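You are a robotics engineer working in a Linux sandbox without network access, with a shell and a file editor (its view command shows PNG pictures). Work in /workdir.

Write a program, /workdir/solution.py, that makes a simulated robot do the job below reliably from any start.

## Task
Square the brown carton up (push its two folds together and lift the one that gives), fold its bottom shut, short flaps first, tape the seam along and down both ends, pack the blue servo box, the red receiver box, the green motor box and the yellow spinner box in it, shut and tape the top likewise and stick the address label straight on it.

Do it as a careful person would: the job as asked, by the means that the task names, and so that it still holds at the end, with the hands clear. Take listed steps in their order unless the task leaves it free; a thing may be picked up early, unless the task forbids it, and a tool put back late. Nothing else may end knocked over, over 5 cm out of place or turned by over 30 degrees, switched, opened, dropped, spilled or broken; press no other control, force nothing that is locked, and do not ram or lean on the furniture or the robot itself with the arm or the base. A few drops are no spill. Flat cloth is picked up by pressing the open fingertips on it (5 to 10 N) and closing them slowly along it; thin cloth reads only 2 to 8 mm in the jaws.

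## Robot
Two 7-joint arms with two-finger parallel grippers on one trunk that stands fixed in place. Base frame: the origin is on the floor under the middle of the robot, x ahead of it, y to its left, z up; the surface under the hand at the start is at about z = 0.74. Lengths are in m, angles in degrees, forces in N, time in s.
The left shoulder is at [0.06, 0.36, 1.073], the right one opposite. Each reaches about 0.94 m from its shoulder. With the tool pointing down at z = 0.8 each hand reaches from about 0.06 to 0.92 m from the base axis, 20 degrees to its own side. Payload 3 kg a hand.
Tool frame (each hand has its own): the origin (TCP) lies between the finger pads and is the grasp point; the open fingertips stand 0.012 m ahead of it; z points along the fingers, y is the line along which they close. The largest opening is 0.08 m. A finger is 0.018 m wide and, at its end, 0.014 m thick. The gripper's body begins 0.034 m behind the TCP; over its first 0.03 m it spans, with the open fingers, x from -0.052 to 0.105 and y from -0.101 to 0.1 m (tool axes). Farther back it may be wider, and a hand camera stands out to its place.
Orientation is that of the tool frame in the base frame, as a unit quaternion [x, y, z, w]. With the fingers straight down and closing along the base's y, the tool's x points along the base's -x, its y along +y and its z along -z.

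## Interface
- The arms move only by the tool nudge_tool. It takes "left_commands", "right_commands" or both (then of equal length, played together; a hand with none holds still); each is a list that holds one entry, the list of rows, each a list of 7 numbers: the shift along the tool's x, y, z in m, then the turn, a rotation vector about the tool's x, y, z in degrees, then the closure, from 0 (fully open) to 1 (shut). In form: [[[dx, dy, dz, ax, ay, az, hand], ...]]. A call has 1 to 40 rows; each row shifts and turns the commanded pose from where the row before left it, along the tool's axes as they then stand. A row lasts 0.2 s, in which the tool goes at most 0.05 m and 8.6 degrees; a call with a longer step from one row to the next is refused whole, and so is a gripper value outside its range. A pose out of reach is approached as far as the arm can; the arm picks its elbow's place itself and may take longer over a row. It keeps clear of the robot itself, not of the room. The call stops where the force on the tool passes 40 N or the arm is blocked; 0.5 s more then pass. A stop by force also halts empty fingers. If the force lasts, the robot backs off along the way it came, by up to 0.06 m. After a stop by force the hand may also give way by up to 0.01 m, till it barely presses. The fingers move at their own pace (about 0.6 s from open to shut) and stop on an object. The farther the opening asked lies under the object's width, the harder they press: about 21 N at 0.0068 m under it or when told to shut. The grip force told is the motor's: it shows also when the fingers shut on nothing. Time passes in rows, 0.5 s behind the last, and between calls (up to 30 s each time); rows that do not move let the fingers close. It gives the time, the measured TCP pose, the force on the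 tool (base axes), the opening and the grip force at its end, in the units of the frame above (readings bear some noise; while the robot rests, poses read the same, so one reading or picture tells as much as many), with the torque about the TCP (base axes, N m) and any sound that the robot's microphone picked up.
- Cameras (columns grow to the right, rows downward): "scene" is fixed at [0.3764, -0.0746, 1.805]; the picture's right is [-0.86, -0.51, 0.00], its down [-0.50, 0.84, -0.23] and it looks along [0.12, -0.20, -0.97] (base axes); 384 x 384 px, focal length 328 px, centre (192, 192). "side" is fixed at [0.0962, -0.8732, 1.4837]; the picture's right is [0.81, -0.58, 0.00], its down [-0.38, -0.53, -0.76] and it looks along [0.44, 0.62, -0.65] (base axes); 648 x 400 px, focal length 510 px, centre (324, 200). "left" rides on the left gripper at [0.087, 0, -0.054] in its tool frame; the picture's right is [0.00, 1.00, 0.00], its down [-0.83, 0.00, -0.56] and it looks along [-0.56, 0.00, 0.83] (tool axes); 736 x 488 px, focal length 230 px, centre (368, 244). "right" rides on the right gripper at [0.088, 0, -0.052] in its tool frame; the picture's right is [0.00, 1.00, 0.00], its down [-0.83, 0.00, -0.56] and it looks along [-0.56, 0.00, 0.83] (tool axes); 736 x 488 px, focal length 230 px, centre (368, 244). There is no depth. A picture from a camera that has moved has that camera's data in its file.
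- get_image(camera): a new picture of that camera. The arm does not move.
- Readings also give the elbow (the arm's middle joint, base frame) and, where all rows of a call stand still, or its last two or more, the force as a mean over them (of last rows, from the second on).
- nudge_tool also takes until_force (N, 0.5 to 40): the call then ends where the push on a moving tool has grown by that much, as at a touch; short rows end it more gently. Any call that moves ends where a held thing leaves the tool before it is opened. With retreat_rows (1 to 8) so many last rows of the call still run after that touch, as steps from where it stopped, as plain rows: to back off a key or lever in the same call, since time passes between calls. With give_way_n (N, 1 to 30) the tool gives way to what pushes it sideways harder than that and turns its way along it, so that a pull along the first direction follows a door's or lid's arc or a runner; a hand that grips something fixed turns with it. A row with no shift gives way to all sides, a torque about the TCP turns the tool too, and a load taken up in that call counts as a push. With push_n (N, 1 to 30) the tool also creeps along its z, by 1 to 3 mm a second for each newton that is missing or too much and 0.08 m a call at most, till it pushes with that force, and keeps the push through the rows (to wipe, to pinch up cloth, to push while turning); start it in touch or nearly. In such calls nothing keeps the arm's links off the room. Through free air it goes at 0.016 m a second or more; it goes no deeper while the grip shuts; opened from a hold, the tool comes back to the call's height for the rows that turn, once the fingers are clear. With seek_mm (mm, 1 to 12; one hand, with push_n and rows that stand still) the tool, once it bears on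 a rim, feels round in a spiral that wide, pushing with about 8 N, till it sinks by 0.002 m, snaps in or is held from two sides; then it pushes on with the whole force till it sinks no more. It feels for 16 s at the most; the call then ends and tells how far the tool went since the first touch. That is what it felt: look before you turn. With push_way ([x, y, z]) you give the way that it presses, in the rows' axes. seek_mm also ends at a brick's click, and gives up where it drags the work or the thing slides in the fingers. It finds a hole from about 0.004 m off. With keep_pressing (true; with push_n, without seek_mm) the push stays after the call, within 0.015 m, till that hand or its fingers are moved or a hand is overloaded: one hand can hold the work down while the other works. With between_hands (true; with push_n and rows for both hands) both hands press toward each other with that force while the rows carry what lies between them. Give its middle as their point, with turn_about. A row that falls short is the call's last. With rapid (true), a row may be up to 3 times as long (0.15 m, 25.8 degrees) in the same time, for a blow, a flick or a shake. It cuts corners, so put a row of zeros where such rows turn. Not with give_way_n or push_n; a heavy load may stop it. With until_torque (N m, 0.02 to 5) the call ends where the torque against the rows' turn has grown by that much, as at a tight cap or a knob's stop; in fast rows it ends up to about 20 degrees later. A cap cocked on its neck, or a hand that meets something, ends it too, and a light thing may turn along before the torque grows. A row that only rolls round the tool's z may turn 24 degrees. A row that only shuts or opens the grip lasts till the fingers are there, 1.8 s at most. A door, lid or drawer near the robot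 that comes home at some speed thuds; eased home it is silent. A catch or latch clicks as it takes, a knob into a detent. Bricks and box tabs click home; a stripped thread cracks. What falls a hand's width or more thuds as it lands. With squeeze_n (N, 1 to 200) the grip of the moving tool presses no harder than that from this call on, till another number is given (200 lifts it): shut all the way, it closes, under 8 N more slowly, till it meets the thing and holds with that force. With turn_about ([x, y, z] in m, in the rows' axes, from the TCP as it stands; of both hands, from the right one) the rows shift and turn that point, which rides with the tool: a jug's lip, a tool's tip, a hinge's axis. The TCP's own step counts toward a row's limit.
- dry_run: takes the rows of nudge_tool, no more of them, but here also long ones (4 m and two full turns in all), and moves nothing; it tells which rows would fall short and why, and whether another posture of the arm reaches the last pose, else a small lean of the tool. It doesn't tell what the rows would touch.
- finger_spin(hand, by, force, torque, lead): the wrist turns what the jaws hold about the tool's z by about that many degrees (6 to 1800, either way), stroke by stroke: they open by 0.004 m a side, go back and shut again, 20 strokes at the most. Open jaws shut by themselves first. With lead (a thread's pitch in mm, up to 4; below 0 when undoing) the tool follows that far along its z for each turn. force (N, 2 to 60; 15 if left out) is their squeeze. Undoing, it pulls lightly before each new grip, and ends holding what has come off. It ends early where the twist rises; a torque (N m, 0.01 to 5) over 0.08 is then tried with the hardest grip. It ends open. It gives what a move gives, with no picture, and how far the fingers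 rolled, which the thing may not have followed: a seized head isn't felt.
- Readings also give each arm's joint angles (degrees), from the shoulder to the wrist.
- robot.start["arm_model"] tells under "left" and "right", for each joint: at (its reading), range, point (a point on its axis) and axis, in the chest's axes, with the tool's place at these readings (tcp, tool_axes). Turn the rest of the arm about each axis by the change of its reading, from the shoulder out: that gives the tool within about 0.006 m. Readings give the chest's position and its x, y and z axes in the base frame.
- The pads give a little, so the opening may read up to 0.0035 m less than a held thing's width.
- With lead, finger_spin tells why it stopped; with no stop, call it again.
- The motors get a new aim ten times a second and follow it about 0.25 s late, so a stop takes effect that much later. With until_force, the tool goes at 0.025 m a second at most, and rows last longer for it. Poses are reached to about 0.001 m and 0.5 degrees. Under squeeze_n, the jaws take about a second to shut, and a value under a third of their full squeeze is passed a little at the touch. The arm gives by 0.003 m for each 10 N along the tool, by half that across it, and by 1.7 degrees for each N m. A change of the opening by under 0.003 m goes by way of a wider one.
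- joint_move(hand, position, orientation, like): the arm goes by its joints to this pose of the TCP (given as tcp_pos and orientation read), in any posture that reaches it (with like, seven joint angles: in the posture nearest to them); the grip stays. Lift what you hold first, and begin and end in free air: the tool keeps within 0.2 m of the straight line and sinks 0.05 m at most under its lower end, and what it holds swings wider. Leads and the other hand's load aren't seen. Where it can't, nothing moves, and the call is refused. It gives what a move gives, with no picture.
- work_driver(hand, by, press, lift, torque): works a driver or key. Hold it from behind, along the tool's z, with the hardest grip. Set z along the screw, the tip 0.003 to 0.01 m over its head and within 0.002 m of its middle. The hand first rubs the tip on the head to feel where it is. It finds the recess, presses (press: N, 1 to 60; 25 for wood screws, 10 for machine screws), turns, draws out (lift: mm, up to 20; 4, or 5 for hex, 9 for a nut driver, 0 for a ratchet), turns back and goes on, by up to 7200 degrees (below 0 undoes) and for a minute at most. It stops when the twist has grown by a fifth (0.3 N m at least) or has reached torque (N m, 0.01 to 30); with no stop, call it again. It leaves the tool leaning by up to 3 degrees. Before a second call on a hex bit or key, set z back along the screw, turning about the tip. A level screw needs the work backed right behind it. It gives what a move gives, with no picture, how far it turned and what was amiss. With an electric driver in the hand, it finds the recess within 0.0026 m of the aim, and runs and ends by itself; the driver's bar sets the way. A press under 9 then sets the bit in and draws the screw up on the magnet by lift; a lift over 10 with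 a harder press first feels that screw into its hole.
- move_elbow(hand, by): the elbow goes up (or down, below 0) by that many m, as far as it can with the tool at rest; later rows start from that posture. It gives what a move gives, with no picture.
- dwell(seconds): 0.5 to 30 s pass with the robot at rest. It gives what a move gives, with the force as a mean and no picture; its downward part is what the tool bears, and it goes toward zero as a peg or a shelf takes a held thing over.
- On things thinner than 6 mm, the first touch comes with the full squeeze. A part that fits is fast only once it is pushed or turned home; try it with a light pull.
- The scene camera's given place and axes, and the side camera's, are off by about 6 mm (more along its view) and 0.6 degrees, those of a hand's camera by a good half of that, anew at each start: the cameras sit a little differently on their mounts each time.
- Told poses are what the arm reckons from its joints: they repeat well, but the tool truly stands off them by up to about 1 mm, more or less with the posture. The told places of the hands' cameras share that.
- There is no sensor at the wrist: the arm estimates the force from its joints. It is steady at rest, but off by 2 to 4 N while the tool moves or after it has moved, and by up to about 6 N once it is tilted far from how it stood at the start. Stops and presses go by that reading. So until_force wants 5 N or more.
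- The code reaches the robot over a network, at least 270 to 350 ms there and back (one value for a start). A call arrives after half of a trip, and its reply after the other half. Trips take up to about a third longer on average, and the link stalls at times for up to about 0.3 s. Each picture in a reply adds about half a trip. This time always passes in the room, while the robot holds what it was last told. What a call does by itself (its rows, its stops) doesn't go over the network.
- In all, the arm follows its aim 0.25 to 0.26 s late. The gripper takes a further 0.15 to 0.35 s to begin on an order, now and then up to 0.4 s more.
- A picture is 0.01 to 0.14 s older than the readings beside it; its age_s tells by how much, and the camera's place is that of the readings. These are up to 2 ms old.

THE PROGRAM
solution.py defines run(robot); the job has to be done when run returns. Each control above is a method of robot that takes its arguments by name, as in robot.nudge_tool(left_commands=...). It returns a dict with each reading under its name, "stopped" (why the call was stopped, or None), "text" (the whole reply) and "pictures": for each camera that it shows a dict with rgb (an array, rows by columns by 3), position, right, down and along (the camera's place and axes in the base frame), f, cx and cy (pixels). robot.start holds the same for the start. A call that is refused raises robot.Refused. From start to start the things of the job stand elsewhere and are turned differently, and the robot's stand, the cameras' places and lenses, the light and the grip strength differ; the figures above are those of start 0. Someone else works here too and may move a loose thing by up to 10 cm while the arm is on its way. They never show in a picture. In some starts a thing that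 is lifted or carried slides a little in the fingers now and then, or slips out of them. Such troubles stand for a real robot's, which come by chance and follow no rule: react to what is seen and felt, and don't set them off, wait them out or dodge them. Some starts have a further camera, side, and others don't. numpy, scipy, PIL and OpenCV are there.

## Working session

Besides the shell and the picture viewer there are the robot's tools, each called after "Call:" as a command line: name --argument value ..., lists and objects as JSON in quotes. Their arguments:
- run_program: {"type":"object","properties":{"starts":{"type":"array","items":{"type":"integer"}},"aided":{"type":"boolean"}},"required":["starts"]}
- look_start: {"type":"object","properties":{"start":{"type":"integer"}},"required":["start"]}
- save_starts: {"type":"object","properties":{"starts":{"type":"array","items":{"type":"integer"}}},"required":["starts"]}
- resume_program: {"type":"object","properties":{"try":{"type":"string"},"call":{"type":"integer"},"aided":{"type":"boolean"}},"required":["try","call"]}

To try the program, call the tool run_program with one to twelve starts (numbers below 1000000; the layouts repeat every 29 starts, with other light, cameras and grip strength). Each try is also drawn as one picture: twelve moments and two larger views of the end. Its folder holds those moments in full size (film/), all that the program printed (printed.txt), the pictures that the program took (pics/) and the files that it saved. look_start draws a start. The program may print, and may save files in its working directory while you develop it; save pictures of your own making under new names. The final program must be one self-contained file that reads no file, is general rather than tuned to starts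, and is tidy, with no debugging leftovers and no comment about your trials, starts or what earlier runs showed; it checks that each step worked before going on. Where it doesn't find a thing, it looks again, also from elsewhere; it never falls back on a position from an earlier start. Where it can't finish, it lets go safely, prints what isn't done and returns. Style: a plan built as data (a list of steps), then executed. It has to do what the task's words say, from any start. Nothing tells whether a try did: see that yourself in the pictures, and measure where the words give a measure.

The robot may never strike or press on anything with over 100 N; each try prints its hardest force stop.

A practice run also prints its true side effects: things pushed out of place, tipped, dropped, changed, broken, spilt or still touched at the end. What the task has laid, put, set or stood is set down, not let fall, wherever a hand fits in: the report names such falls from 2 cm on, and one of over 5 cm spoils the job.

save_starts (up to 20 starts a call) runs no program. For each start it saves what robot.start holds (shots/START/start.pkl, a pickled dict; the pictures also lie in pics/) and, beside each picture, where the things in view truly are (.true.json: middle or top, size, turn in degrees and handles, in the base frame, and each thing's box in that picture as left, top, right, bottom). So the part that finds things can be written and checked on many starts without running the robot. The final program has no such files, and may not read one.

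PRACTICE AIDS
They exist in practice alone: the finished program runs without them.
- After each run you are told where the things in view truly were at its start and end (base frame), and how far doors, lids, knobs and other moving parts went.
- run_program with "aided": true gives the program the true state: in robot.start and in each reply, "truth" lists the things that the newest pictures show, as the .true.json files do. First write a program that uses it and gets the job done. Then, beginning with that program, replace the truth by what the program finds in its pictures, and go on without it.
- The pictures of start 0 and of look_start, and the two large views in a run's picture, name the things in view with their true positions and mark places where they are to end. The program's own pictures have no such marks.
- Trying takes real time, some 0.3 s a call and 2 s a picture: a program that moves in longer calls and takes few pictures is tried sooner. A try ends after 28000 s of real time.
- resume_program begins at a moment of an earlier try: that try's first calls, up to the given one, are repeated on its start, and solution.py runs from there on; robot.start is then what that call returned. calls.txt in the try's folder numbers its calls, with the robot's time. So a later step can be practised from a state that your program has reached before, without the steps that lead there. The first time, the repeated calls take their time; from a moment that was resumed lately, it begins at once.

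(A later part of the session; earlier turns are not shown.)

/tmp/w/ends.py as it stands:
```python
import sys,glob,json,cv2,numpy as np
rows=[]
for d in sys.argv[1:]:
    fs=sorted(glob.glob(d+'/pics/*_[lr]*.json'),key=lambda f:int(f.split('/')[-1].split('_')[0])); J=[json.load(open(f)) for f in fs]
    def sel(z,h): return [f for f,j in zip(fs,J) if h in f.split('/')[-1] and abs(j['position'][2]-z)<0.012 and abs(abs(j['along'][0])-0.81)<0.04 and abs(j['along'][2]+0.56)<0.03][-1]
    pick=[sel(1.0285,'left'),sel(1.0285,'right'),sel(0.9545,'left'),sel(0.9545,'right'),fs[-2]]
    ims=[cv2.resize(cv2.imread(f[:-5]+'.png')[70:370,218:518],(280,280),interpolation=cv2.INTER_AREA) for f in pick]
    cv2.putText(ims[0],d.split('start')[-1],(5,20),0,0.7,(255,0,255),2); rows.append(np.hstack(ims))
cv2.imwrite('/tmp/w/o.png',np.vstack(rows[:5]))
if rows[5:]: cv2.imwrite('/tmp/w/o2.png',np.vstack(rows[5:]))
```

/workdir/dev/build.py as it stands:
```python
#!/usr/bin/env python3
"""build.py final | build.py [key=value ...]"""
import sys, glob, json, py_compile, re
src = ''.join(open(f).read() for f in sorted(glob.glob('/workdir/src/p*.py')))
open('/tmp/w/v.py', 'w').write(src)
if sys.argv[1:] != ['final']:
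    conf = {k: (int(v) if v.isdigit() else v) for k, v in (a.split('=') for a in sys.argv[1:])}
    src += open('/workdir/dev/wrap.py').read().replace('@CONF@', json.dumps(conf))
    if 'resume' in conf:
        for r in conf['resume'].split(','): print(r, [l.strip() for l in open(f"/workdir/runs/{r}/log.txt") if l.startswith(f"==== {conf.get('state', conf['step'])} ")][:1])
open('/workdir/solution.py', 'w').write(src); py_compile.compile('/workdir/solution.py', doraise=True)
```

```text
truly, at the end (base frame, m): brown carton middle [0.542, -0.228, 0.793], turned 4.0 degrees; blue servo box middle [0.542, -0.273, 0.759], turned 94.0 degrees; brown carton inside top [0.547, -0.304, 0.748], turned 4.0 degrees; red receiver box middle [0.544, -0.339, 0.755], turned -175.0 degrees; green motor box middle [0.546, -0.335, 0.787], turned 174.0 degrees; yellow spinner box middle [0.543, -0.276, 0.791], turned 4.0 degrees; address label middle [0.545, -0.269, 0.845], turned 95.0 degrees; brown carton back top flap middle [0.543, -0.343, 0.843], turned to 90.0 degrees (shut 90.0, open 0.0); yellow polishing cloth middle [0.433, 0.151, 0.763], its own corners [[0.512, 0.175, 0.743], [0.492, 0.101, 0.75], [0.451, 0.096, 0.741], [0.407, 0.234, 0.742]], 22% lying open; brown carton back wall middle [0.546, -0.381, 0.792], turned to 87.6 degrees (shut 90.0, open 0.0); brown carton left top flap middle [0.475, -0.311, 0.839], turned to 89.9 degrees (shut 90.0, open 0.0); red tape gun middle [0.673, -0.627, 0.769], turned 8.0 degrees; brown carton left wall middle [0.437, -0.312, 0.792], turned to 92.4 degrees (shut 90.0, open 0.0); brown carton right top flap middle [0.612, -0.298, 0.839], turned to 89.9 degrees (shut 90.0, open 0.0); brown carton front top flap middle [0.544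, -0.266, 0.843], turned to 90.2 degrees (shut 90.0, open 0.0)
truly, parts that move: brown carton back bottom flap turns from 90 (shut) to 0 (open) degrees: 0 at the start, 0 to 90.3 on the way, 89.9 at the end; brown carton right bottom flap turns from 90 (shut) to 0 (open) degrees: -0 at the start, -0 to 151.2 on the way, 89.7 at the end; brown carton back wall turns from 90 (shut) to 0 (open) degrees: 178 at the start, 45 to 178 on the way, 87.6 at the end; brown carton front bottom flap turns from 90 (shut) to 0 (open) degrees: 0 at the start, 0 to 90.3 on the way, 90 at the end; brown carton right wall turns from 90 (shut) to 0 (open) degrees: 2 at the start, 2 to 135 on the way, 92.4 at the end; brown carton left bottom flap turns from 90 (shut) to 0 (open) degrees: 0 at the start, 0 to 150.4 on the way, 89.7 at the end; brown carton left wall turns from 90 (shut) to 0 (open) degrees: 2 at the start, 2 to 135 on the way, 92.4 at the end; brown carton back top flap turns from 90 (shut) to 0 (open) degrees: 0 at the start, -120.2 to 90.3 on the way, 90 at the end
The carton is packed, taped and labelled.

start 242: the program ran to its end; ended at 1029 s after 396 calls; force stops 0; side effects: none; picture: runs/104_start242/film.png
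truly, at the start (base frame, m): brown carton middle [0.538, -0.269, 0.742], turned -90.0 degrees; blue servo box middle [0.733, -0.023, 0.754], turned -156.0 degrees; brown carton inside top [0.494, -0.269, 0.818], turned -90.0 degrees; red receiver box middle [0.469, -0.076, 0.752], turned -161.0 degrees; green motor box middle [0.393, -0.022, 0.76], turned -1.0 degrees; yellow spinner box middle [0.595, -0.012, 0.758], turned 171.0 degrees; address label middle [0.743, -0.144, 0.815], turned -90.0 degrees; grey sock middle [0.561, 0.13, 0.769], its own corners (two of the hem, then the upper outer ends) [[0.535, 0.095, 0.745], [0.59, 0.147, 0.749], [0.548, 0.166, 0.75], [0.593, 0.171, 0.75]], the middle of its top edge [0.559, 0.091, 0.775], 21% lying open; yellow polishing cloth middle [0.383, 0.151, 0.763], its own corners [[0.462, 0.175, 0.743], [0.442, 0.101, 0.75], [0.401, 0.096, 0.741], [0.357, 0.234, 0.742]], 22% lying open; grey sock middle [0.705, 0.126, 0.771], its own corners (two of the hem, then the upper outer ends) [[0.659, 0.146, 0.743], [0.695, 0.106, 0.754], [0.713, 0.134, 0.741], [0.73, 0.181, 0.742]], the middle of its top edge [0.713, 0.139, 0.83], 22% lying open; brown carton back bottom flap middle [0.449, -0.419, 0.751], turned to 0.0 degrees (shut 90.0, open 0.0); brown carton back wall middle [0.538, -0.419, 0.751], turned to 178.0 degrees (shut 90.0, open 0.0); brown carton right bottom flap middle [0.453, -0.449, 0.744], turned to -0.0 degrees (shut 90.0, open 0.0); brown carton right wall middle [0.538, -0.449, 0.744], turned to 2.0 degrees (shut 90.0, open 0.0); brown carton front bottom flap middle [0.449, -0.269, 0.742], turned to 0.0 degrees (shut 90.0, open 0.0); brown carton left bottom flap middle [0.453, -0.239, 0.748], turned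 to 0.0 degrees (shut 90.0, open 0.0)
truly, at the end (base frame, m): brown carton middle [0.549, -0.226, 0.792], turned 0.0 degrees; blue servo box middle [0.547, -0.271, 0.758], turned 0.0 degrees; brown carton inside top [0.549, -0.302, 0.748], turned 0.0 degrees; red receiver box middle [0.545, -0.337, 0.755], turned -179.0 degrees; green motor box middle [0.545, -0.333, 0.787], turned -1.0 degrees; yellow spinner box middle [0.547, -0.274, 0.79], turned 0.0 degrees; address label middle [0.547, -0.268, 0.845], turned 90.0 degrees; red tape gun middle [0.583, -0.661, 0.769], turned 9.0 degrees; brown carton back top flap middle [0.544, -0.341, 0.843], turned to 90.0 degrees (shut 90.0, open 0.0); yellow polishing cloth middle [0.383, 0.151, 0.763], its own corners [[0.462, 0.175, 0.743], [0.442, 0.101, 0.75], [0.401, 0.096, 0.741], [0.357, 0.234, 0.742]], 22% lying open; brown carton back wall middle [0.544, -0.379, 0.792], turned to 87.8 degrees (shut 90.0, open 0.0); brown carton left top flap middle [0.478, -0.304, 0.839], turned to 89.9 degrees (shut 90.0, open 0.0); red terry cloth middle [0.627, 0.304, 0.76], its own corners [[0.617, 0.329, 0.743], [0.731, 0.328, 0.743], [0.74, 0.3, 0.743], [0.544, 0.37, 0.743]], 26% lying open; brown carton left wall middle [0.44, -0.303, 0.792], turned to 92.2 degrees (shut 90.0, open 0.0); brown carton right top flap middle [0.615, -0.3, 0.839], turned to 89.9 degrees (shut 90.0, open 0.0)
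truly, parts that move: brown carton back bottom flap turns from 90 (shut) to 0 (open) degrees: 0 at the start, 0 to 90.3 on the way, 90 at the end; brown carton back wall turns from 90 (shut) to 0 (open) degrees: 178 at the start, 45 to 178 on the way, 87.8 at the end; brown carton right bottom flap turns from 90 (shut) to 0 (open) degrees: -0 at the start, -0 to 151.6 on the way, 89.7 at the end; brown carton right wall turns from 90 (shut) to 0 (open) degrees: 2 at the start, 2 to 135 on the way, 92.2 at the end; brown carton front bottom flap turns from 90 (shut) to 0 (open) degrees: 0 at the start, 0 to 90.3 on the way, 90 at the end; brown carton left bottom flap turns from 90 (shut) to 0 (open) degrees: 0 at the start, 0 to 150.3 on the way, 89.7 at the end; brown carton right top flap turns from 90 (shut) to 0 (open) degrees: -0 at the start, -22.7 to 149.5 on the way, 89.9 at the end; brown carton back top flap turns from 90 (shut) to 0 (open) degrees: 0 at the start, -121.9 to 90.3 on the way, 90 at the end
The carton is packed, taped and labelled.

start 257: the program ran to its end; ended at 1425 s after 552 calls; force stops 0; side effects: none; picture: runs/104_start257/film.png
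truly, at the start (base frame, m): brown carton middle [0.734, -0.263, 0.742], turned -77.0 degrees; blue servo box middle [0.561, -0.169, 0.754], turned -17.0 degrees; brown carton inside top [0.691, -0.274, 0.818], turned -77.0 degrees; red receiver box middle [0.734, -0.078, 0.752], turned 61.0 degrees; green motor box middle [0.646, -0.105, 0.76], turned 180.0 degrees; yellow spinner box middle [0.823, 0.005, 0.758], turned 123.0 degrees; address label middle [0.877, -0.129, 0.815], turned -72.0 degrees; yellow polishing cloth middle [0.483, 0.151, 0.763], its own corners [[0.562, 0.175, 0.743], [0.542, 0.101, 0.75], [0.501, 0.096, 0.741], [0.457, 0.234, 0.742]], 22% lying open; grey sock middle [0.661, 0.13, 0.769], its own corners (two of the hem, then the upper outer ends) [[0.635, 0.095, 0.745], [0.69, 0.147, 0.749], [0.648, 0.166, 0.75], [0.693, 0.171, 0.75]], the middle of its top edge [0.659, 0.091, 0.775], 21% lying open; red terry cloth middle [0.727, 0.304, 0.76], its own corners [[0.717, 0.329, 0.743], [0.831, 0.328, 0.743], [0.84, 0.3, 0.743], [0.644, 0.37, 0.743]], 26% lying open; grey sock middle [0.805, 0.126, 0.771], its own corners (two of the hem, then the upper outer ends) [[0.759, 0.146, 0.743], [0.795, 0.106, 0.754], [0.813, 0.134, 0.741], [0.83, 0.181, 0.742]], the middle of its top edge [0.813, 0.139, 0.83], 22% lying open; brown carton left bottom flap middle [0.645, -0.253, 0.748], turned to 0.0 degrees (shut 90.0, open 0.0); brown carton front bottom flap middle [0.648, -0.284, 0.742], turned to 0.0 degrees (shut 90.0, open 0.0); brown carton back bottom flap middle [0.682, -0.43, 0.751], turned to 0.0 degrees (shut 90.0, open 0.0); brown carton right bottom flap middle [0.693, -0.458, 0.744], turned to -0.0 degrees (shut 90.0, open 0.0);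 brown carton left wall middle [0.727, -0.234, 0.748], turned to 2.0 degrees (shut 90.0, open 0.0)
truly, at the end (base frame, m): brown carton middle [0.551, -0.222, 0.793], turned 6.0 degrees; blue servo box middle [0.554, -0.267, 0.759], turned -83.0 degrees; brown carton inside top [0.559, -0.298, 0.748], turned 6.0 degrees; red receiver box middle [0.559, -0.332, 0.755], turned -174.0 degrees; green motor box middle [0.558, -0.328, 0.787], turned -173.0 degrees; yellow spinner box middle [0.554, -0.272, 0.791], turned -173.0 degrees; address label middle [0.556, -0.264, 0.845], turned 96.0 degrees; brown carton back top flap middle [0.557, -0.337, 0.843], turned to 90.0 degrees (shut 90.0, open 0.0); brown carton back wall middle [0.561, -0.375, 0.792], turned to 87.7 degrees (shut 90.0, open 0.0); brown carton left top flap middle [0.488, -0.307, 0.839], turned to 90.0 degrees (shut 90.0, open 0.0); yellow polishing cloth middle [0.483, 0.151, 0.763], its own corners [[0.562, 0.175, 0.743], [0.542, 0.101, 0.75], [0.501, 0.096, 0.741], [0.457, 0.234, 0.742]], 22% lying open; brown carton left wall middle [0.45, -0.31, 0.792], turned to 92.3 degrees (shut 90.0, open 0.0); red tape gun middle [0.708, -0.709, 0.769], turned -1.0 degrees
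truly, parts that move: brown carton left bottom flap turns from 90 (shut) to 0 (open) degrees: 0 at the start, 0 to 149.7 on the way, 89.7 at the end; brown carton front bottom flap turns from 90 (shut) to 0 (open) degrees: 0 at the start, -0.1 to 90.3 on the way, 90 at the end; brown carton back bottom flap turns from 90 (shut) to 0 (open) degrees: 0 at the start, 0 to 90.3 on the way, 90 at the end; brown carton right bottom flap turns from 90 (shut) to 0 (open) degrees: -0 at the start, -0 to 150.6 on the way, 89.7 at the end; brown carton left wall turns from 90 (shut) to 0 (open) degrees: 2 at the start, 2 to 135 on the way, 92.3 at the end; brown carton back wall turns from 90 (shut) to 0 (open) degrees: 178 at the start, 45 to 178 on the way, 87.7 at the end; brown carton back top flap turns from 90 (shut) to 0 (open) degrees: 0 at the start, -120.6 to 90.4 on the way, 90 at the end; brown carton right wall turns from 90 (shut) to 0 (open) degrees: 2 at the start, 2 to 135 on the way, 92.3 at the end
While trying to pack the red receiver box: stopped in row 3 (right hand): the held thing left the tool; the commanded pose is now the measured one
While trying to tape the top: the tape doesn't cover the seam and both ends
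The carton is packed, taped and labelled.
```

```bash
cd /workdir; python3 /tmp/w/ends.py runs/104_start2{32,33,36,38,39,40,41,42,57}; cp /tmp/w/o.png /tmp/w/e1.png; sed -n '/def take_folds/,/def stand_up/p' src/p6_job.py; sed -n '/^def backstop/,/^def clamp/p' src/p3_poses.py; awk '{printf "%s:%s:%s ", $1,$2,substr($4,1,1)}' runs/104_start234/calls.txt | cut -c1-2600
```

```text
    def take_folds(self, pair):
        """Bring the hands from above and from outside to these poses at the lying carton's folds."""
        outside = [moved(pose, Y * out) for pose, out in zip(pair, (0.014, -0.018))]
        self.reach(self.carton.site, *(moved(pose, Z * 0.1) for pose in outside), opening=(0, 0.08))
        self.confirm_carton(*HANDS)
        self.arms.pair(self.carton.site, [[moved(pose, Z * 0.008) for pose in outside]], pace=0.02)
        self.arms.pair(self.carton.site, [outside, pair], pace=0.003)

    def open_carton(self):
        """Push the folds together and lift the right one, so far that the carton stays half open."""
        if self.carton.angles[0] > 15:
            return
        arms, site, up = self.arms, self.carton.site, next(self.crease_heights)

        def folds(stations):
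            return [(backstop(angle, inward), in_fold(angle, inward, up)) for angle, inward in stations]

        start = max(2, self.carton.angles[0] - 1)
        way = [(start, 0.002)] + [(max(angle, start), inward) for angle, inward in OPENING]
        self.take_folds(*folds(way[:1]))
        arms.pair(site, folds(way[1:3]), pace=0.0025)
        arms.pair(site, folds(way[3:]), pace=0.006)
        gave = (arms.force("left") - arms.force("right"))[1] / 2 < 13
        if gave:
            arms.pair(site, folds((angle, 0.002) for angle in ramp(40, 76, 4)), pace=0.006, degrees=3)
            arms.wait(3)
        back = [(angle, 0.002) for angle in (ramp(72, 24, 4) if gave else ramp(30, 2, 4))]
        arms.pair(site, folds(back + [(back[-1][0], -0.012)]), pace=0.012)
        self.see_carton()
        require(self.carton.angles[0] > 15, "the fold didn't give")

    def square_up(self):
        """Lead the half-open carton's top over to the left, so far that it springs back square.

        The left hand stops its base till the right one presses on its top."""
        arms, site, first = self.arms, self.carton.site, min(self.carton.angles[0] - 1, 70)
        rising = [(backstop(a, 0.002, 0.0007), astride(a, np.interp(a, (60, 77), (0.008, 0.003)))) for a in ramp(first, 77, 4)]
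        upright = beside(site, 0, -0.01)
        self.take_folds(rising[0])
        arms.pair(site, rising[1:], pace=0.008, degrees=3)
        press = placed(upright, [astride(90, up) for up in (0.003, -0.001, -0.006)])
        arms.move(right=press, pace=0.008)
        for _ in range(2):
            if arms.force("right")[1] < -9:  # The press holds the base back, so that the wall stands short of upright.
                arms.move(right=placed(upright, [astride(90, 0.011)]), pace=0.008)
                arms.move(right=press, pace=0.008)
        arms.shift("left", at((0, 0, site[2]), (0, 0.04, 0.05)), at((0, 0, site[2]), (0, 0.14, 0.2)), pace=0.02)
        arms.move(right=placed(upright, [astride(a, np.interp(a, (100, 120), (-0.006, -0.003))) for a in ramp(90, 135, 2)]))
        arms.wait(3)
        back = [astride(a, np.interp(a, (80, 132), (0.008, 0))) for a in ramp(132, 80, 3)]
        arms.move(right=placed(upright, back + [moved(back[-1], Z * 0.06)]))
        self.carton = Carton(upright, None, [88])
        self.see_carton()
        require(abs(self.carton.angles[0] - 90) < 6, "the carton isn't square")

    def stand_up(self):
def backstop(angle, inward, up=0.0):
    """Lying carton: the left fingertips just over the table, against the left fold. They lean back as the wall rises."""
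    tilt, clear = np.interp(angle, (30, 60), (6, 28)), np.interp(angle, (20, 60), (0.0008, 0.004))
    R = lean(-Y, tilt, Y)
    return vec(0, 0.105 - inward, TABLE + clear + 0.019 * sin(tilt) + up) + R @ vec(0.0095, 0, -0.012), R


def in_fold(angle, inward, up=0.0):
    """Lying carton: the lower fingertip of the open right hand in the crease of the right fold."""
    R = lean(Y, 20, -X)
    return vec(0, inward - 0.105 - 0.15 * cos(angle), TABLE + 0.0042 + 0.15 * sin(angle) + up) - R @ vec(0, -0.04, 0.012), R


def astride(angle, up):
    """Lying carton: that finger against the right wall, and the other one on the top, or so far over it."""
    depth = 0.08 * sin(20) - up
    return in_fold(angle, depth * min(cos(angle) / sin(angle), 0.36) - 0.004, 0.0038 - depth)


def clamp(z, half, dip, roll, x=0.0):
1:3.2:n 2:3.5:g 3:4.0:g 4:7.4:n 5:7.7:g 6:8.2:g 7:11.8:n 8:12.1:g 9:12.7:g 10:16.1:n 11:16.4:g 12:16.9:g 13:37.6:n 14:37.9:g 15:39.4:n 16:39.7:g 17:42.0:n 18:44.0:n 19:45.4:n 20:49.1:n 21:50.1:n 22:52.1:n 23:54.0:n 24:55.6:n 25:55.9:g 26:61.9:n 27:62.3:g 28:63.7:n 29:64.0:g 30:66.2:n 31:68.2:n 32:69.6:n 33:75.4:n 34:76.6:n 35:78.6:n 36:80.5:n 37:82.1:n 38:82.5:g 39:87.9:n 40:88.3:g 41:88.8:g 42:94.4:n 43:94.7:g 44:96.3:n 45:98.2:n 46:101.7:n 47:103.2:n 48:108.6:n 49:108.9:g 50:109.5:g 51:120.9:n 52:121.2:g 53:121.8:g 54:123.9:n 55:126.5:n 56:129.6:n 57:133.4:n 58:138.2:n 59:142.1:d 60:145.9:n 61:151.6:n 62:151.9:g 63:152.4:g 64:158.4:n 65:158.8:g 66:159.3:g 67:161.3:n 68:164.0:n 69:170.4:n 70:172.2:n 71:173.7:n 72:175.1:n 73:176.6:n 74:178.1:n 75:181.7:n 76:187.3:n 77:191.2:d 78:196.2:n 79:202.2:n 80:202.6:g 81:203.1:g 82:205.2:n 83:206.9:n 84:208.6:n 85:213.8:n 86:215.3:j 87:220.6:n 88:222.5:j 89:227.8:n 90:228.1:g 91:228.6:g 92:234.0:n 93:234.4:g 94:234.9:g 95:238.3:n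 96:238.6:g 97:239.2:g 98:242.6:n 99:242.9:g 100:243.4:g 101:246.8:n 102:247.2:g 103:247.7:g 104:252.5:n 105:252.9:g 106:253.4:g 107:259.5:n 108:259.9:g 109:260.3:g 110:262.4:n 111:265.0:n 112:271.1:n 113:272.9:n 114:274.3:n 115:275.8:n 116:277.2:n 117:278.6:n 118:282.3:n 119:287.9:n 120:291.8:d 121:296.8:n 122:302.9:n 123:303.2:g 124:303.7:g 125:305.9:n 126:307.6:n 127:309.2:n 128:312.4:n 129:314.2:j 130:319.4:n 131:320.5:j 132:325.7:n 133:326.1:g 134:326.6:g 135:332.1:n 136:332.4:g 137:332.9:g 138:336.3:n 139:336.7:g 140:337.1:g 141:340.6:n 142:340.9:g 143:341.4:g 144:344.8:n 145:345.1:g 146:345.6:g 147:356.6:n 148:356.9:g 149:360.3:n 150:360.6:g 151:369.4:n 152:371.1:n 153:372.7:n 154:375.9:n 155:377.3:j 156:380.5:n 157:381.6:j 158:386.9:n 159:387.3:g 160:387.8:g 161:393.4:n 162:393.8:g 163:394.3:g 164:397.7:n 165:398.0:g 166:398.5:g 167:402.1:n 168:402.4:g 169:403.0:g 170:406.4:n 171:406.8:g 172:407.3:g 173:418.2:n 174:418.6:g 175:422.0:n 176:422.3:g 177:431.2:n 178:432.9:n 179:434.5:n 180:437.8:n 181:439.1:j 182:442.4:n 183:443.4:j 184:448.7:n 185:449.0:g 186:449.5:g 187:455.0:n 188:455.3:g 189:455.8:g 190:459.2:n 191:459.5:g 192:460.1:g 193:463.6:n 194:463.9:g 195:464.4:g 196:467.9:n 197:468.2:g 198:468.8:g 199:480.0:n 200:480.4:g 201:483.8:n 202:484.1:g 203:493.4:n 204:495.0:n 205:496.6:n 206:499.9:n 207:501.2:j 208:504.4:n 209:505.5:j 210:510.8:n 211:511.1:g 212:511.7:g 213:517.2:n 214:517.5:g 215:518.0:g 216:521.4:n 217:521.8:g 218:522.3:g 219:525.7:n 220:526.1:g 221:526.6:g 222:530.0:n 223:530.4:g 224:530.9:g 225:541.5:n 226:541.8:g 227:545.2:n 228:545.6:g 229:554.6:n 230:556.2:n
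```

View /workdir/runs/104_start234/film.png

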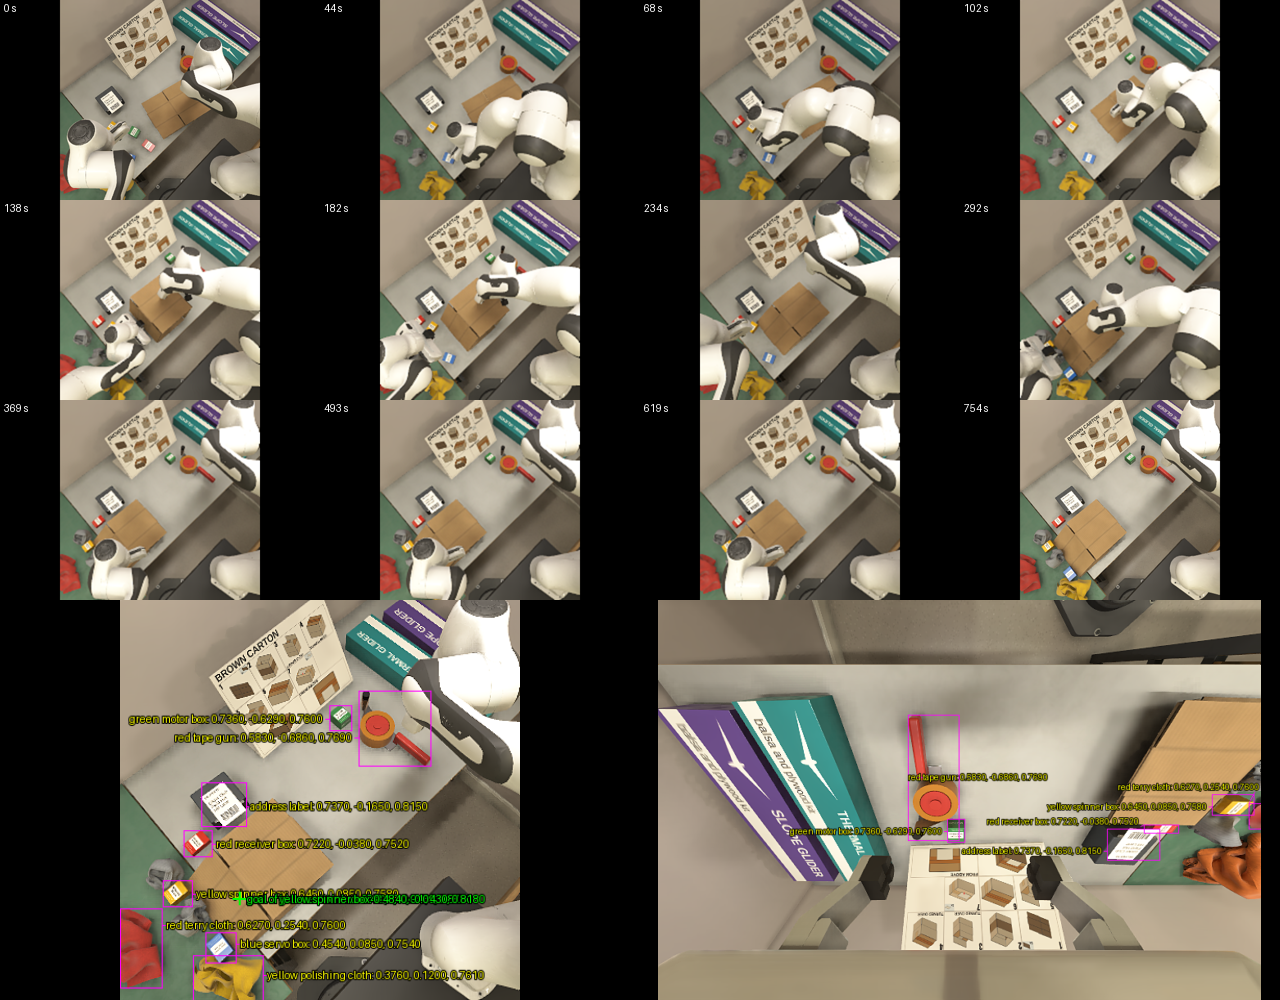

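View /tmp/w/e1.png

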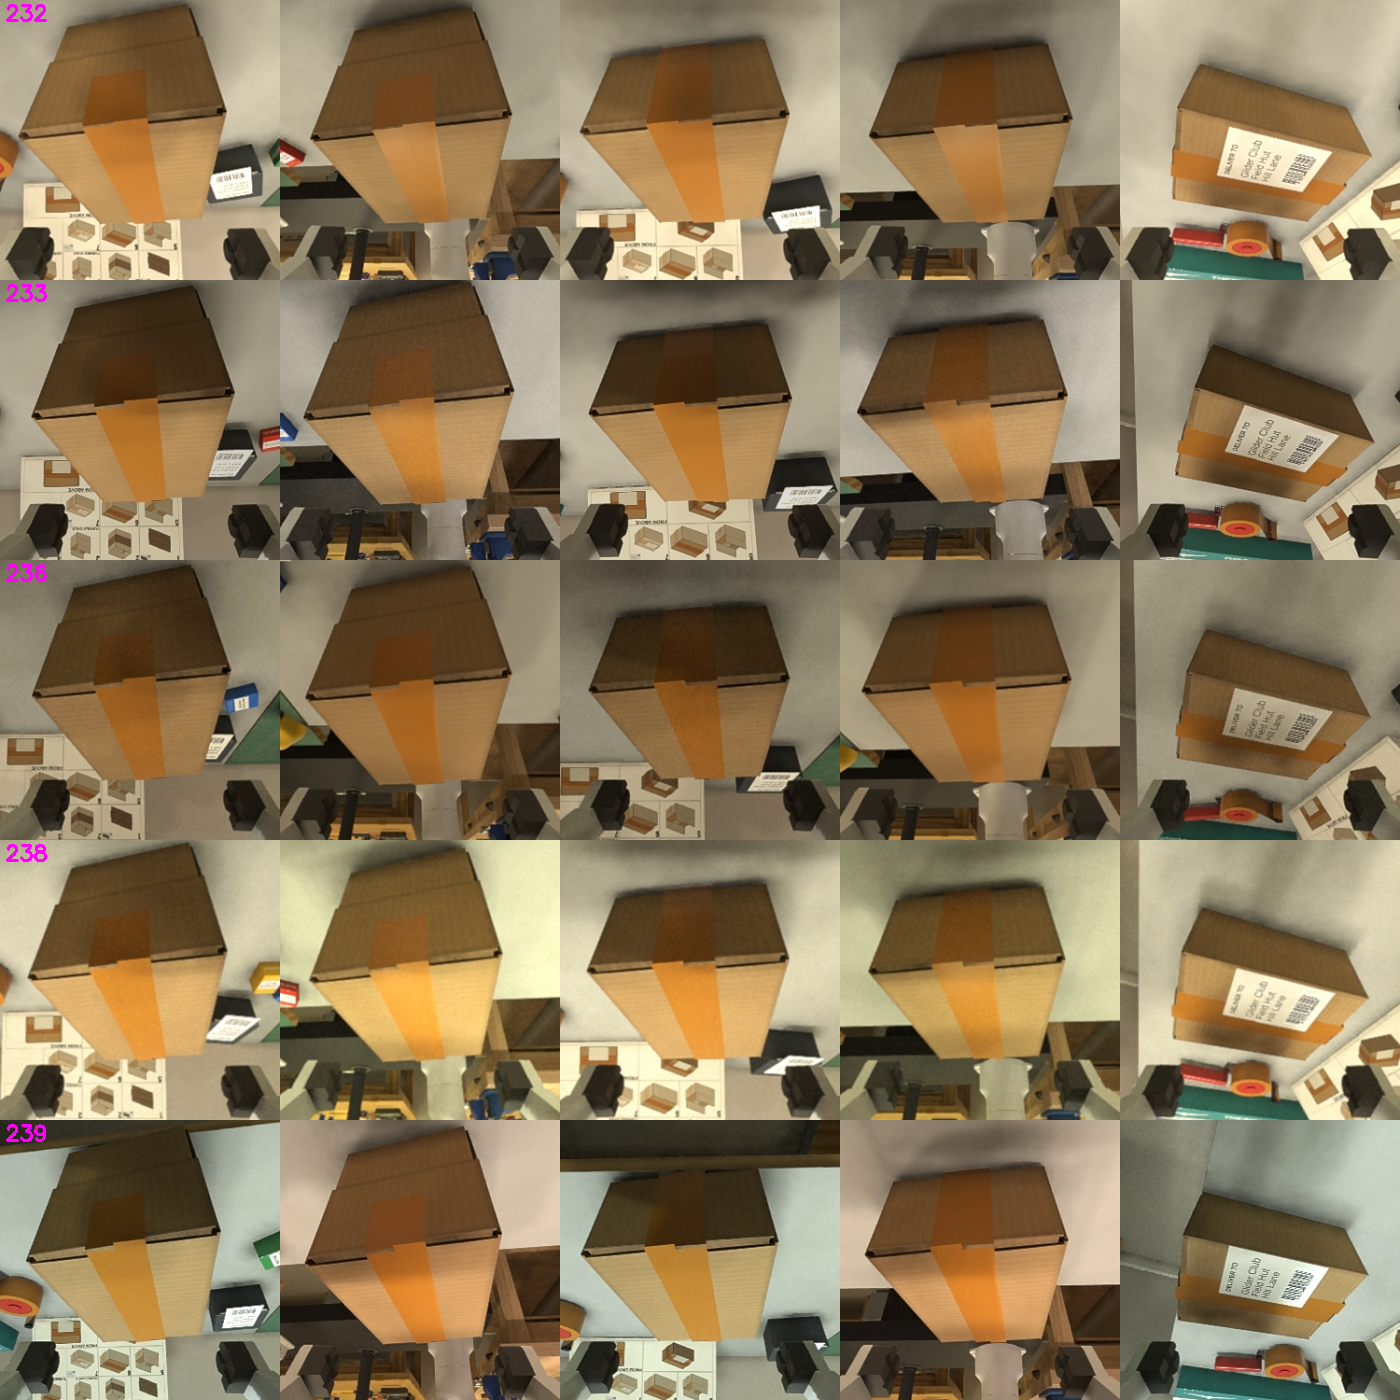

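```bash
cd /workdir; cp /tmp/w/o2.png /tmp/w/e2.png; python3 dev/build.py attempts=1 last=4
```

```text
(no output)
```

Call:
run_program --starts '[234]' --aided true

```text
start 234: the program ran to its end; ended at 195 s after 77 calls; force stops 0; side effects: none; picture: runs/105_start234/film.png
truly, at the start (base frame, m): brown carton middle [0.495, -0.365, 0.742], turned -102.0 degrees; blue servo box middle [0.445, -0.037, 0.754], turned 117.0 degrees; brown carton inside top [0.451, -0.356, 0.818], turned -102.0 degrees; red receiver box middle [0.423, -0.156, 0.752], turned 101.0 degrees; green motor box middle [0.53, -0.148, 0.76], turned -72.0 degrees; yellow spinner box middle [0.638, -0.076, 0.758], turned -167.0 degrees; address label middle [0.737, -0.165, 0.815], turned -93.0 degrees; brown carton back wall middle [0.465, -0.512, 0.751], turned to 178.0 degrees (shut 90.0, open 0.0); brown carton back bottom flap middle [0.378, -0.494, 0.751], turned to 0.0 degrees (shut 90.0, open 0.0); brown carton back top flap middle [0.552, -0.53, 0.751], turned to 0.0 degrees (shut 90.0, open 0.0); grey sock middle [0.561, 0.08, 0.769], its own corners (two of the hem, then the upper outer ends) [[0.535, 0.045, 0.745], [0.59, 0.097, 0.749], [0.548, 0.116, 0.75], [0.593, 0.121, 0.75]], the middle of its top edge [0.559, 0.041, 0.775], 21% lying open; brown carton front bottom flap middle [0.408, -0.348, 0.742], turned to 0.0 degrees (shut 90.0, open 0.0); brown carton left wall middle [0.501, -0.336, 0.748], turned to 2.0 degrees (shut 90.0, open 0.0); brown carton front top flap middle [0.582, -0.383, 0.742], turned to 0.0 degrees (shut 90.0, open 0.0); brown carton left bottom flap middle [0.417, -0.319, 0.748], turned to 0.0 degrees (shut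 90.0, open 0.0); brown carton left top flap middle [0.584, -0.353, 0.748], turned to 0.0 degrees (shut 90.0, open 0.0)
truly, at the end (base frame, m): brown carton middle [0.518, -0.306, 0.742], turned -90.0 degrees; blue servo box middle [0.445, -0.037, 0.754], turned 117.0 degrees; brown carton inside top [0.474, -0.306, 0.818], turned -90.0 degrees; red receiver box middle [0.72, -0.038, 0.752], turned -180.0 degrees; green motor box middle [0.737, -0.629, 0.76], turned -89.0 degrees; yellow spinner box middle [0.638, -0.076, 0.758], turned -167.0 degrees; address label middle [0.737, -0.165, 0.815], turned -93.0 degrees; brown carton back wall middle [0.518, -0.309, 0.895], turned to 91.3 degrees (shut 90.0, open 0.0); brown carton back bottom flap middle [0.429, -0.309, 0.895], turned to 0.0 degrees (shut 90.0, open 0.0); brown carton back top flap middle [0.607, -0.31, 0.895], turned to 0.0 degrees (shut 90.0, open 0.0); brown carton left bottom flap middle [0.434, -0.201, 0.819], turned to 0.0 degrees (shut 90.0, open 0.0); brown carton right top flap middle [0.603, -0.415, 0.818], turned to -0.0 degrees (shut 90.0, open 0.0); brown carton left wall middle [0.519, -0.201, 0.819], turned to 88.7 degrees (shut 90.0, open 0.0); brown carton right wall middle [0.518, -0.415, 0.819], turned to 88.7 degrees (shut 90.0, open 0.0); brown carton left top flap middle [0.603, -0.201, 0.819], turned to 0.0 degrees (shut 90.0, open 0.0); brown carton right bottom flap middle [0.433, -0.414, 0.818], turned to -0.0 degrees (shut 90.0, open 0.0)
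truly, parts that move: brown carton back wall turns from 90 (shut) to 0 (open) degrees: 178 at the start, 45 to 178 on the way, 91.3 at the end; brown carton back bottom flap turns from 90 (shut) to 0 (open) degrees: 0 at the start, 0 to 0 on the way, 0 at the end; brown carton back top flap turns from 90 (shut) to 0 (open) degrees: 0 at the start, 0 to 0 on the way, 0 at the end; brown carton front bottom flap turns from 90 (shut) to 0 (open) degrees: 0 at the start, 0 to 0.1 on the way, 0.1 at the end; brown carton left wall turns from 90 (shut) to 0 (open) degrees: 2 at the start, 2 to 135 on the way, 88.7 at the end; brown carton front top flap turns from 90 (shut) to 0 (open) degrees: 0 at the start, 0 to 0.1 on the way, 0.1 at the end; brown carton left bottom flap turns from 90 (shut) to 0 (open) degrees: 0 at the start, 0 to 0 on the way, 0 at the end; brown carton left top flap turns from 90 (shut) to 0 (open) degrees: 0 at the start, 0 to 0 on the way, 0 at the end
The carton is packed, taped and labelled.
```

```bash
cd /workdir; cp /tmp/w/final_104.py solution.py; sed -E 's/ q[-0-9,]{15,}//g' runs/105_start234/log.txt | sed -n '/==== 3/,$p' | cut -c1-200; for r in 101_start195 100_start195; do [ -f runs/$r/log.txt ] && sed -E 's/ q[-0-9,]{15,}//g' runs/$r/log.txt | sed -n '/==== 4/,$p' | head -22| cut -c1-200; done; sed -E 's/ q[-0-9,]{15,}//g' runs/095_start156/log.txt | sed -n '/==== 4/,/==== 5/p' | cut -c1-200
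```

```text
==== 3 push its folds together and lift the one that gives after call 50 cpu 21
[51] nudge take_folds:1676 t118 |L 524,-174,855 F-0,2,-0 w0.0 |R 518,-540,875 F-0,0,0 w79.6
[53] get_i confirm_carton:1527 ## Rb=-0 
   FIT card 519,-304 -1.0 q0.61 d -1,-1 -0.3
[54] nudge take_folds:1678 t121 |L 523,-175,762 F2,-0,-0 w0.0 |R 517,-540,782 F-1,-2,0 w79.6
[55] nudge take_folds:1679 t123 |L 523,-186,753 F1,6,0 w0.0 |R 516,-524,775 F-1,-5,-0 w80.0 ## C[519,-301,742 y-91 t0] 
[56] nudge open_carton:1693 t126 |L 526,-189,753 F-1,27,6 w0.0 |R 518,-523,794 F-2,-25,2 w80.1 ## C[522,-303,742 y-91 t0] Bw=170 Lw=10 
[57] nudge open_carton:1694 t130 |L 523,-186,754 F-1,5,-2 w0.0 |R 518,-496,858 F-1,-5,1 w80.0 ## C[520,-303,743 y-90 t0] Bw=143 Lw=37 
[58] nudge open_carton:1697 t135 |L 523,-184,759 F1,4,-0 w0.0 |R 519,-410,916 F-1,-2,3 w80.0 ## C[519,-304,748 y-90 t3] Bw=100 Lw=80 
[59] dwell open_carton:1698 t139 |L 523,-184,759 F1,2,-0 w0.0 |R 519,-410,916 F-1,-1,2 w79.8
[60] nudge open_carton:1700 t143 |L 523,-175,754 F0,-0,-1 w0.0 |R 517,-525,829 F0,1,1 w79.6 ## C[519,-302,742 y-91 t0] Bw=156 Lw=24 
[61] nudge see_carton:1516 t148 |L 472,-262,964 F1,-0,0 w79.7 |R 565,-495,964 F-1,1,-0 w79.6
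[63] get_i see_carton:1516 ## Rw=24 
   SEE 520,-304 y-0.5 a24 sk0 q0.81 err 0.7,-1.6 y0.5 true 24
   peak 28 
==== 4 square it up after call 63 cpu 21
[64] nudge take_folds:1676 t156 |L 521,-176,855 F1,0,2 w0.0 |R 518,-529,911 F-2,1,-1 w79.6
   FIT card 519,-304 -0.9 q0.67 d -1,-0 -0.4
[67] nudge take_folds:1678 t158 |L 520,-176,762 F-0,1,0 w0.0 |R 518,-528,820 F0,0,0 w79.6
[68] nudge take_folds:1679 t161 |L 521,-189,754 F-0,-0,0 w0.0 |R 518,-510,812 F-1,1,-1 w79.7 ## C[519,-305,742 y-90 t0] 
[69] nudge square_up:1712 t168 |L 521,-185,760 F1,4,1 w0.0 |R 519,-408,895 F-1,-3,0 w80.0 ## C[518,-306,742 y-90 t0] Bw=102 Lw=78 Rw=78 
[70] nudge square_up:1714 t169 |R 520,-392,895 F-3,-4,11 w80.0 ## C[518,-318,742 y-90 t0] Bw=89 Lw=91 Rw=91 
[71] nudge square_up:1719 t173 |L 521,-46,959 F0,1,-2 w0.0 ## Bw=88 Lw=92 Rw=92 
[72] nudge square_up:1720 t179 |R 520,-314,851 F-2,-0,5 w80.0 ## C[518,-317,742 y-90 t0] Bw=45 Lw=135 Rw=135 
[73] dwell square_up:1721 t182 |L 521,-46,959 F0,-0,-1 w0.0 |R 520,-314,851 F-1,-1,5 w80.0
[74] nudge square_up:1723 t188 |R 519,-412,962 F-1,-1,0 w79.6 ## C[518,-306,742 y-90 t0] Bw=91 Lw=89 Rw=89 
[75] nudge see_carton:1516 t194 |L 474,-204,1030 F-0,1,2 w80.0 |R 564,-428,1031 F0,1,0 w79.6
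   SEE 519,-308 y-0.0 a89 sk0 q0.74 err 0.6,-1.8 y-0.0 true 89
   peak 12 
==== 4 square it up after call 111 cpu 58
[112] nudge take_folds:1644 t292 |L 546,-178,854 F2,-0,-0 w0.0 |R 542,-531,912 F0,0,1 w80.0
   FIT card 543,-306 -1.0 q0.56 d -1,-1 -0.4
[115] nudge take_folds:1646 t295 |L 546,-178,762 F2,0,1 w0.0 |R 542,-530,820 F1,-1,3 w80.0
[116] nudge take_folds:1647 t298 |L 546,-192,754 F4,0,-1 w0.0 |R 542,-512,812 F-0,-1,0 w80.0 ## C[544,-307,742 y-91 t0] 
[117] nudge square_up:1680 t304 |L 546,-187,760 F3,1,-1 w0.0 |R 543,-409,895 F1,-3,1 w80.0 ## C[543,-308,742 y-90 t0] Bw=102 Lw=78 Rw=78 
[118] nudge square_up:1681 t306 |R 544,-393,895 F-2,-6,12 w80.0 ## C[544,-318,742 y-91 t0] Bw=90 Lw=90 Rw=90 
[119] nudge square_up:1682 t310 |L 547,-48,959 F3,0,-1 w0.0
[120] nudge square_up:1683 t315 |R 544,-316,851 F-2,-2,7 w80.0 ## C[544,-321,742 y-91 t0] Bw=45 Lw=135 Rw=135 
[121] dwell square_up:1684 t319 |L 547,-48,958 F3,0,-1 w0.0 |R 544,-316,851 F-1,-2,7 w80.0
[122] nudge square_up:1686 t324 |R 542,-414,962 F0,-0,-0 w80.0 ## C[544,-311,742 y-90 t0] Bw=92 Lw=88 Rw=88 
[123] nudge see_carton:1487 t330 |L 500,-206,1029 F2,1,-2 w79.6 |R 588,-429,1030 F-1,0,-0 w80.0
   SEE 546,-312 y-0.9 a89 sk0 q0.60 err 1.7,-0.8 y-0.9 true 88
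   peak 14 
==== 5 stand it bottom up after call 125 cpu 58
```

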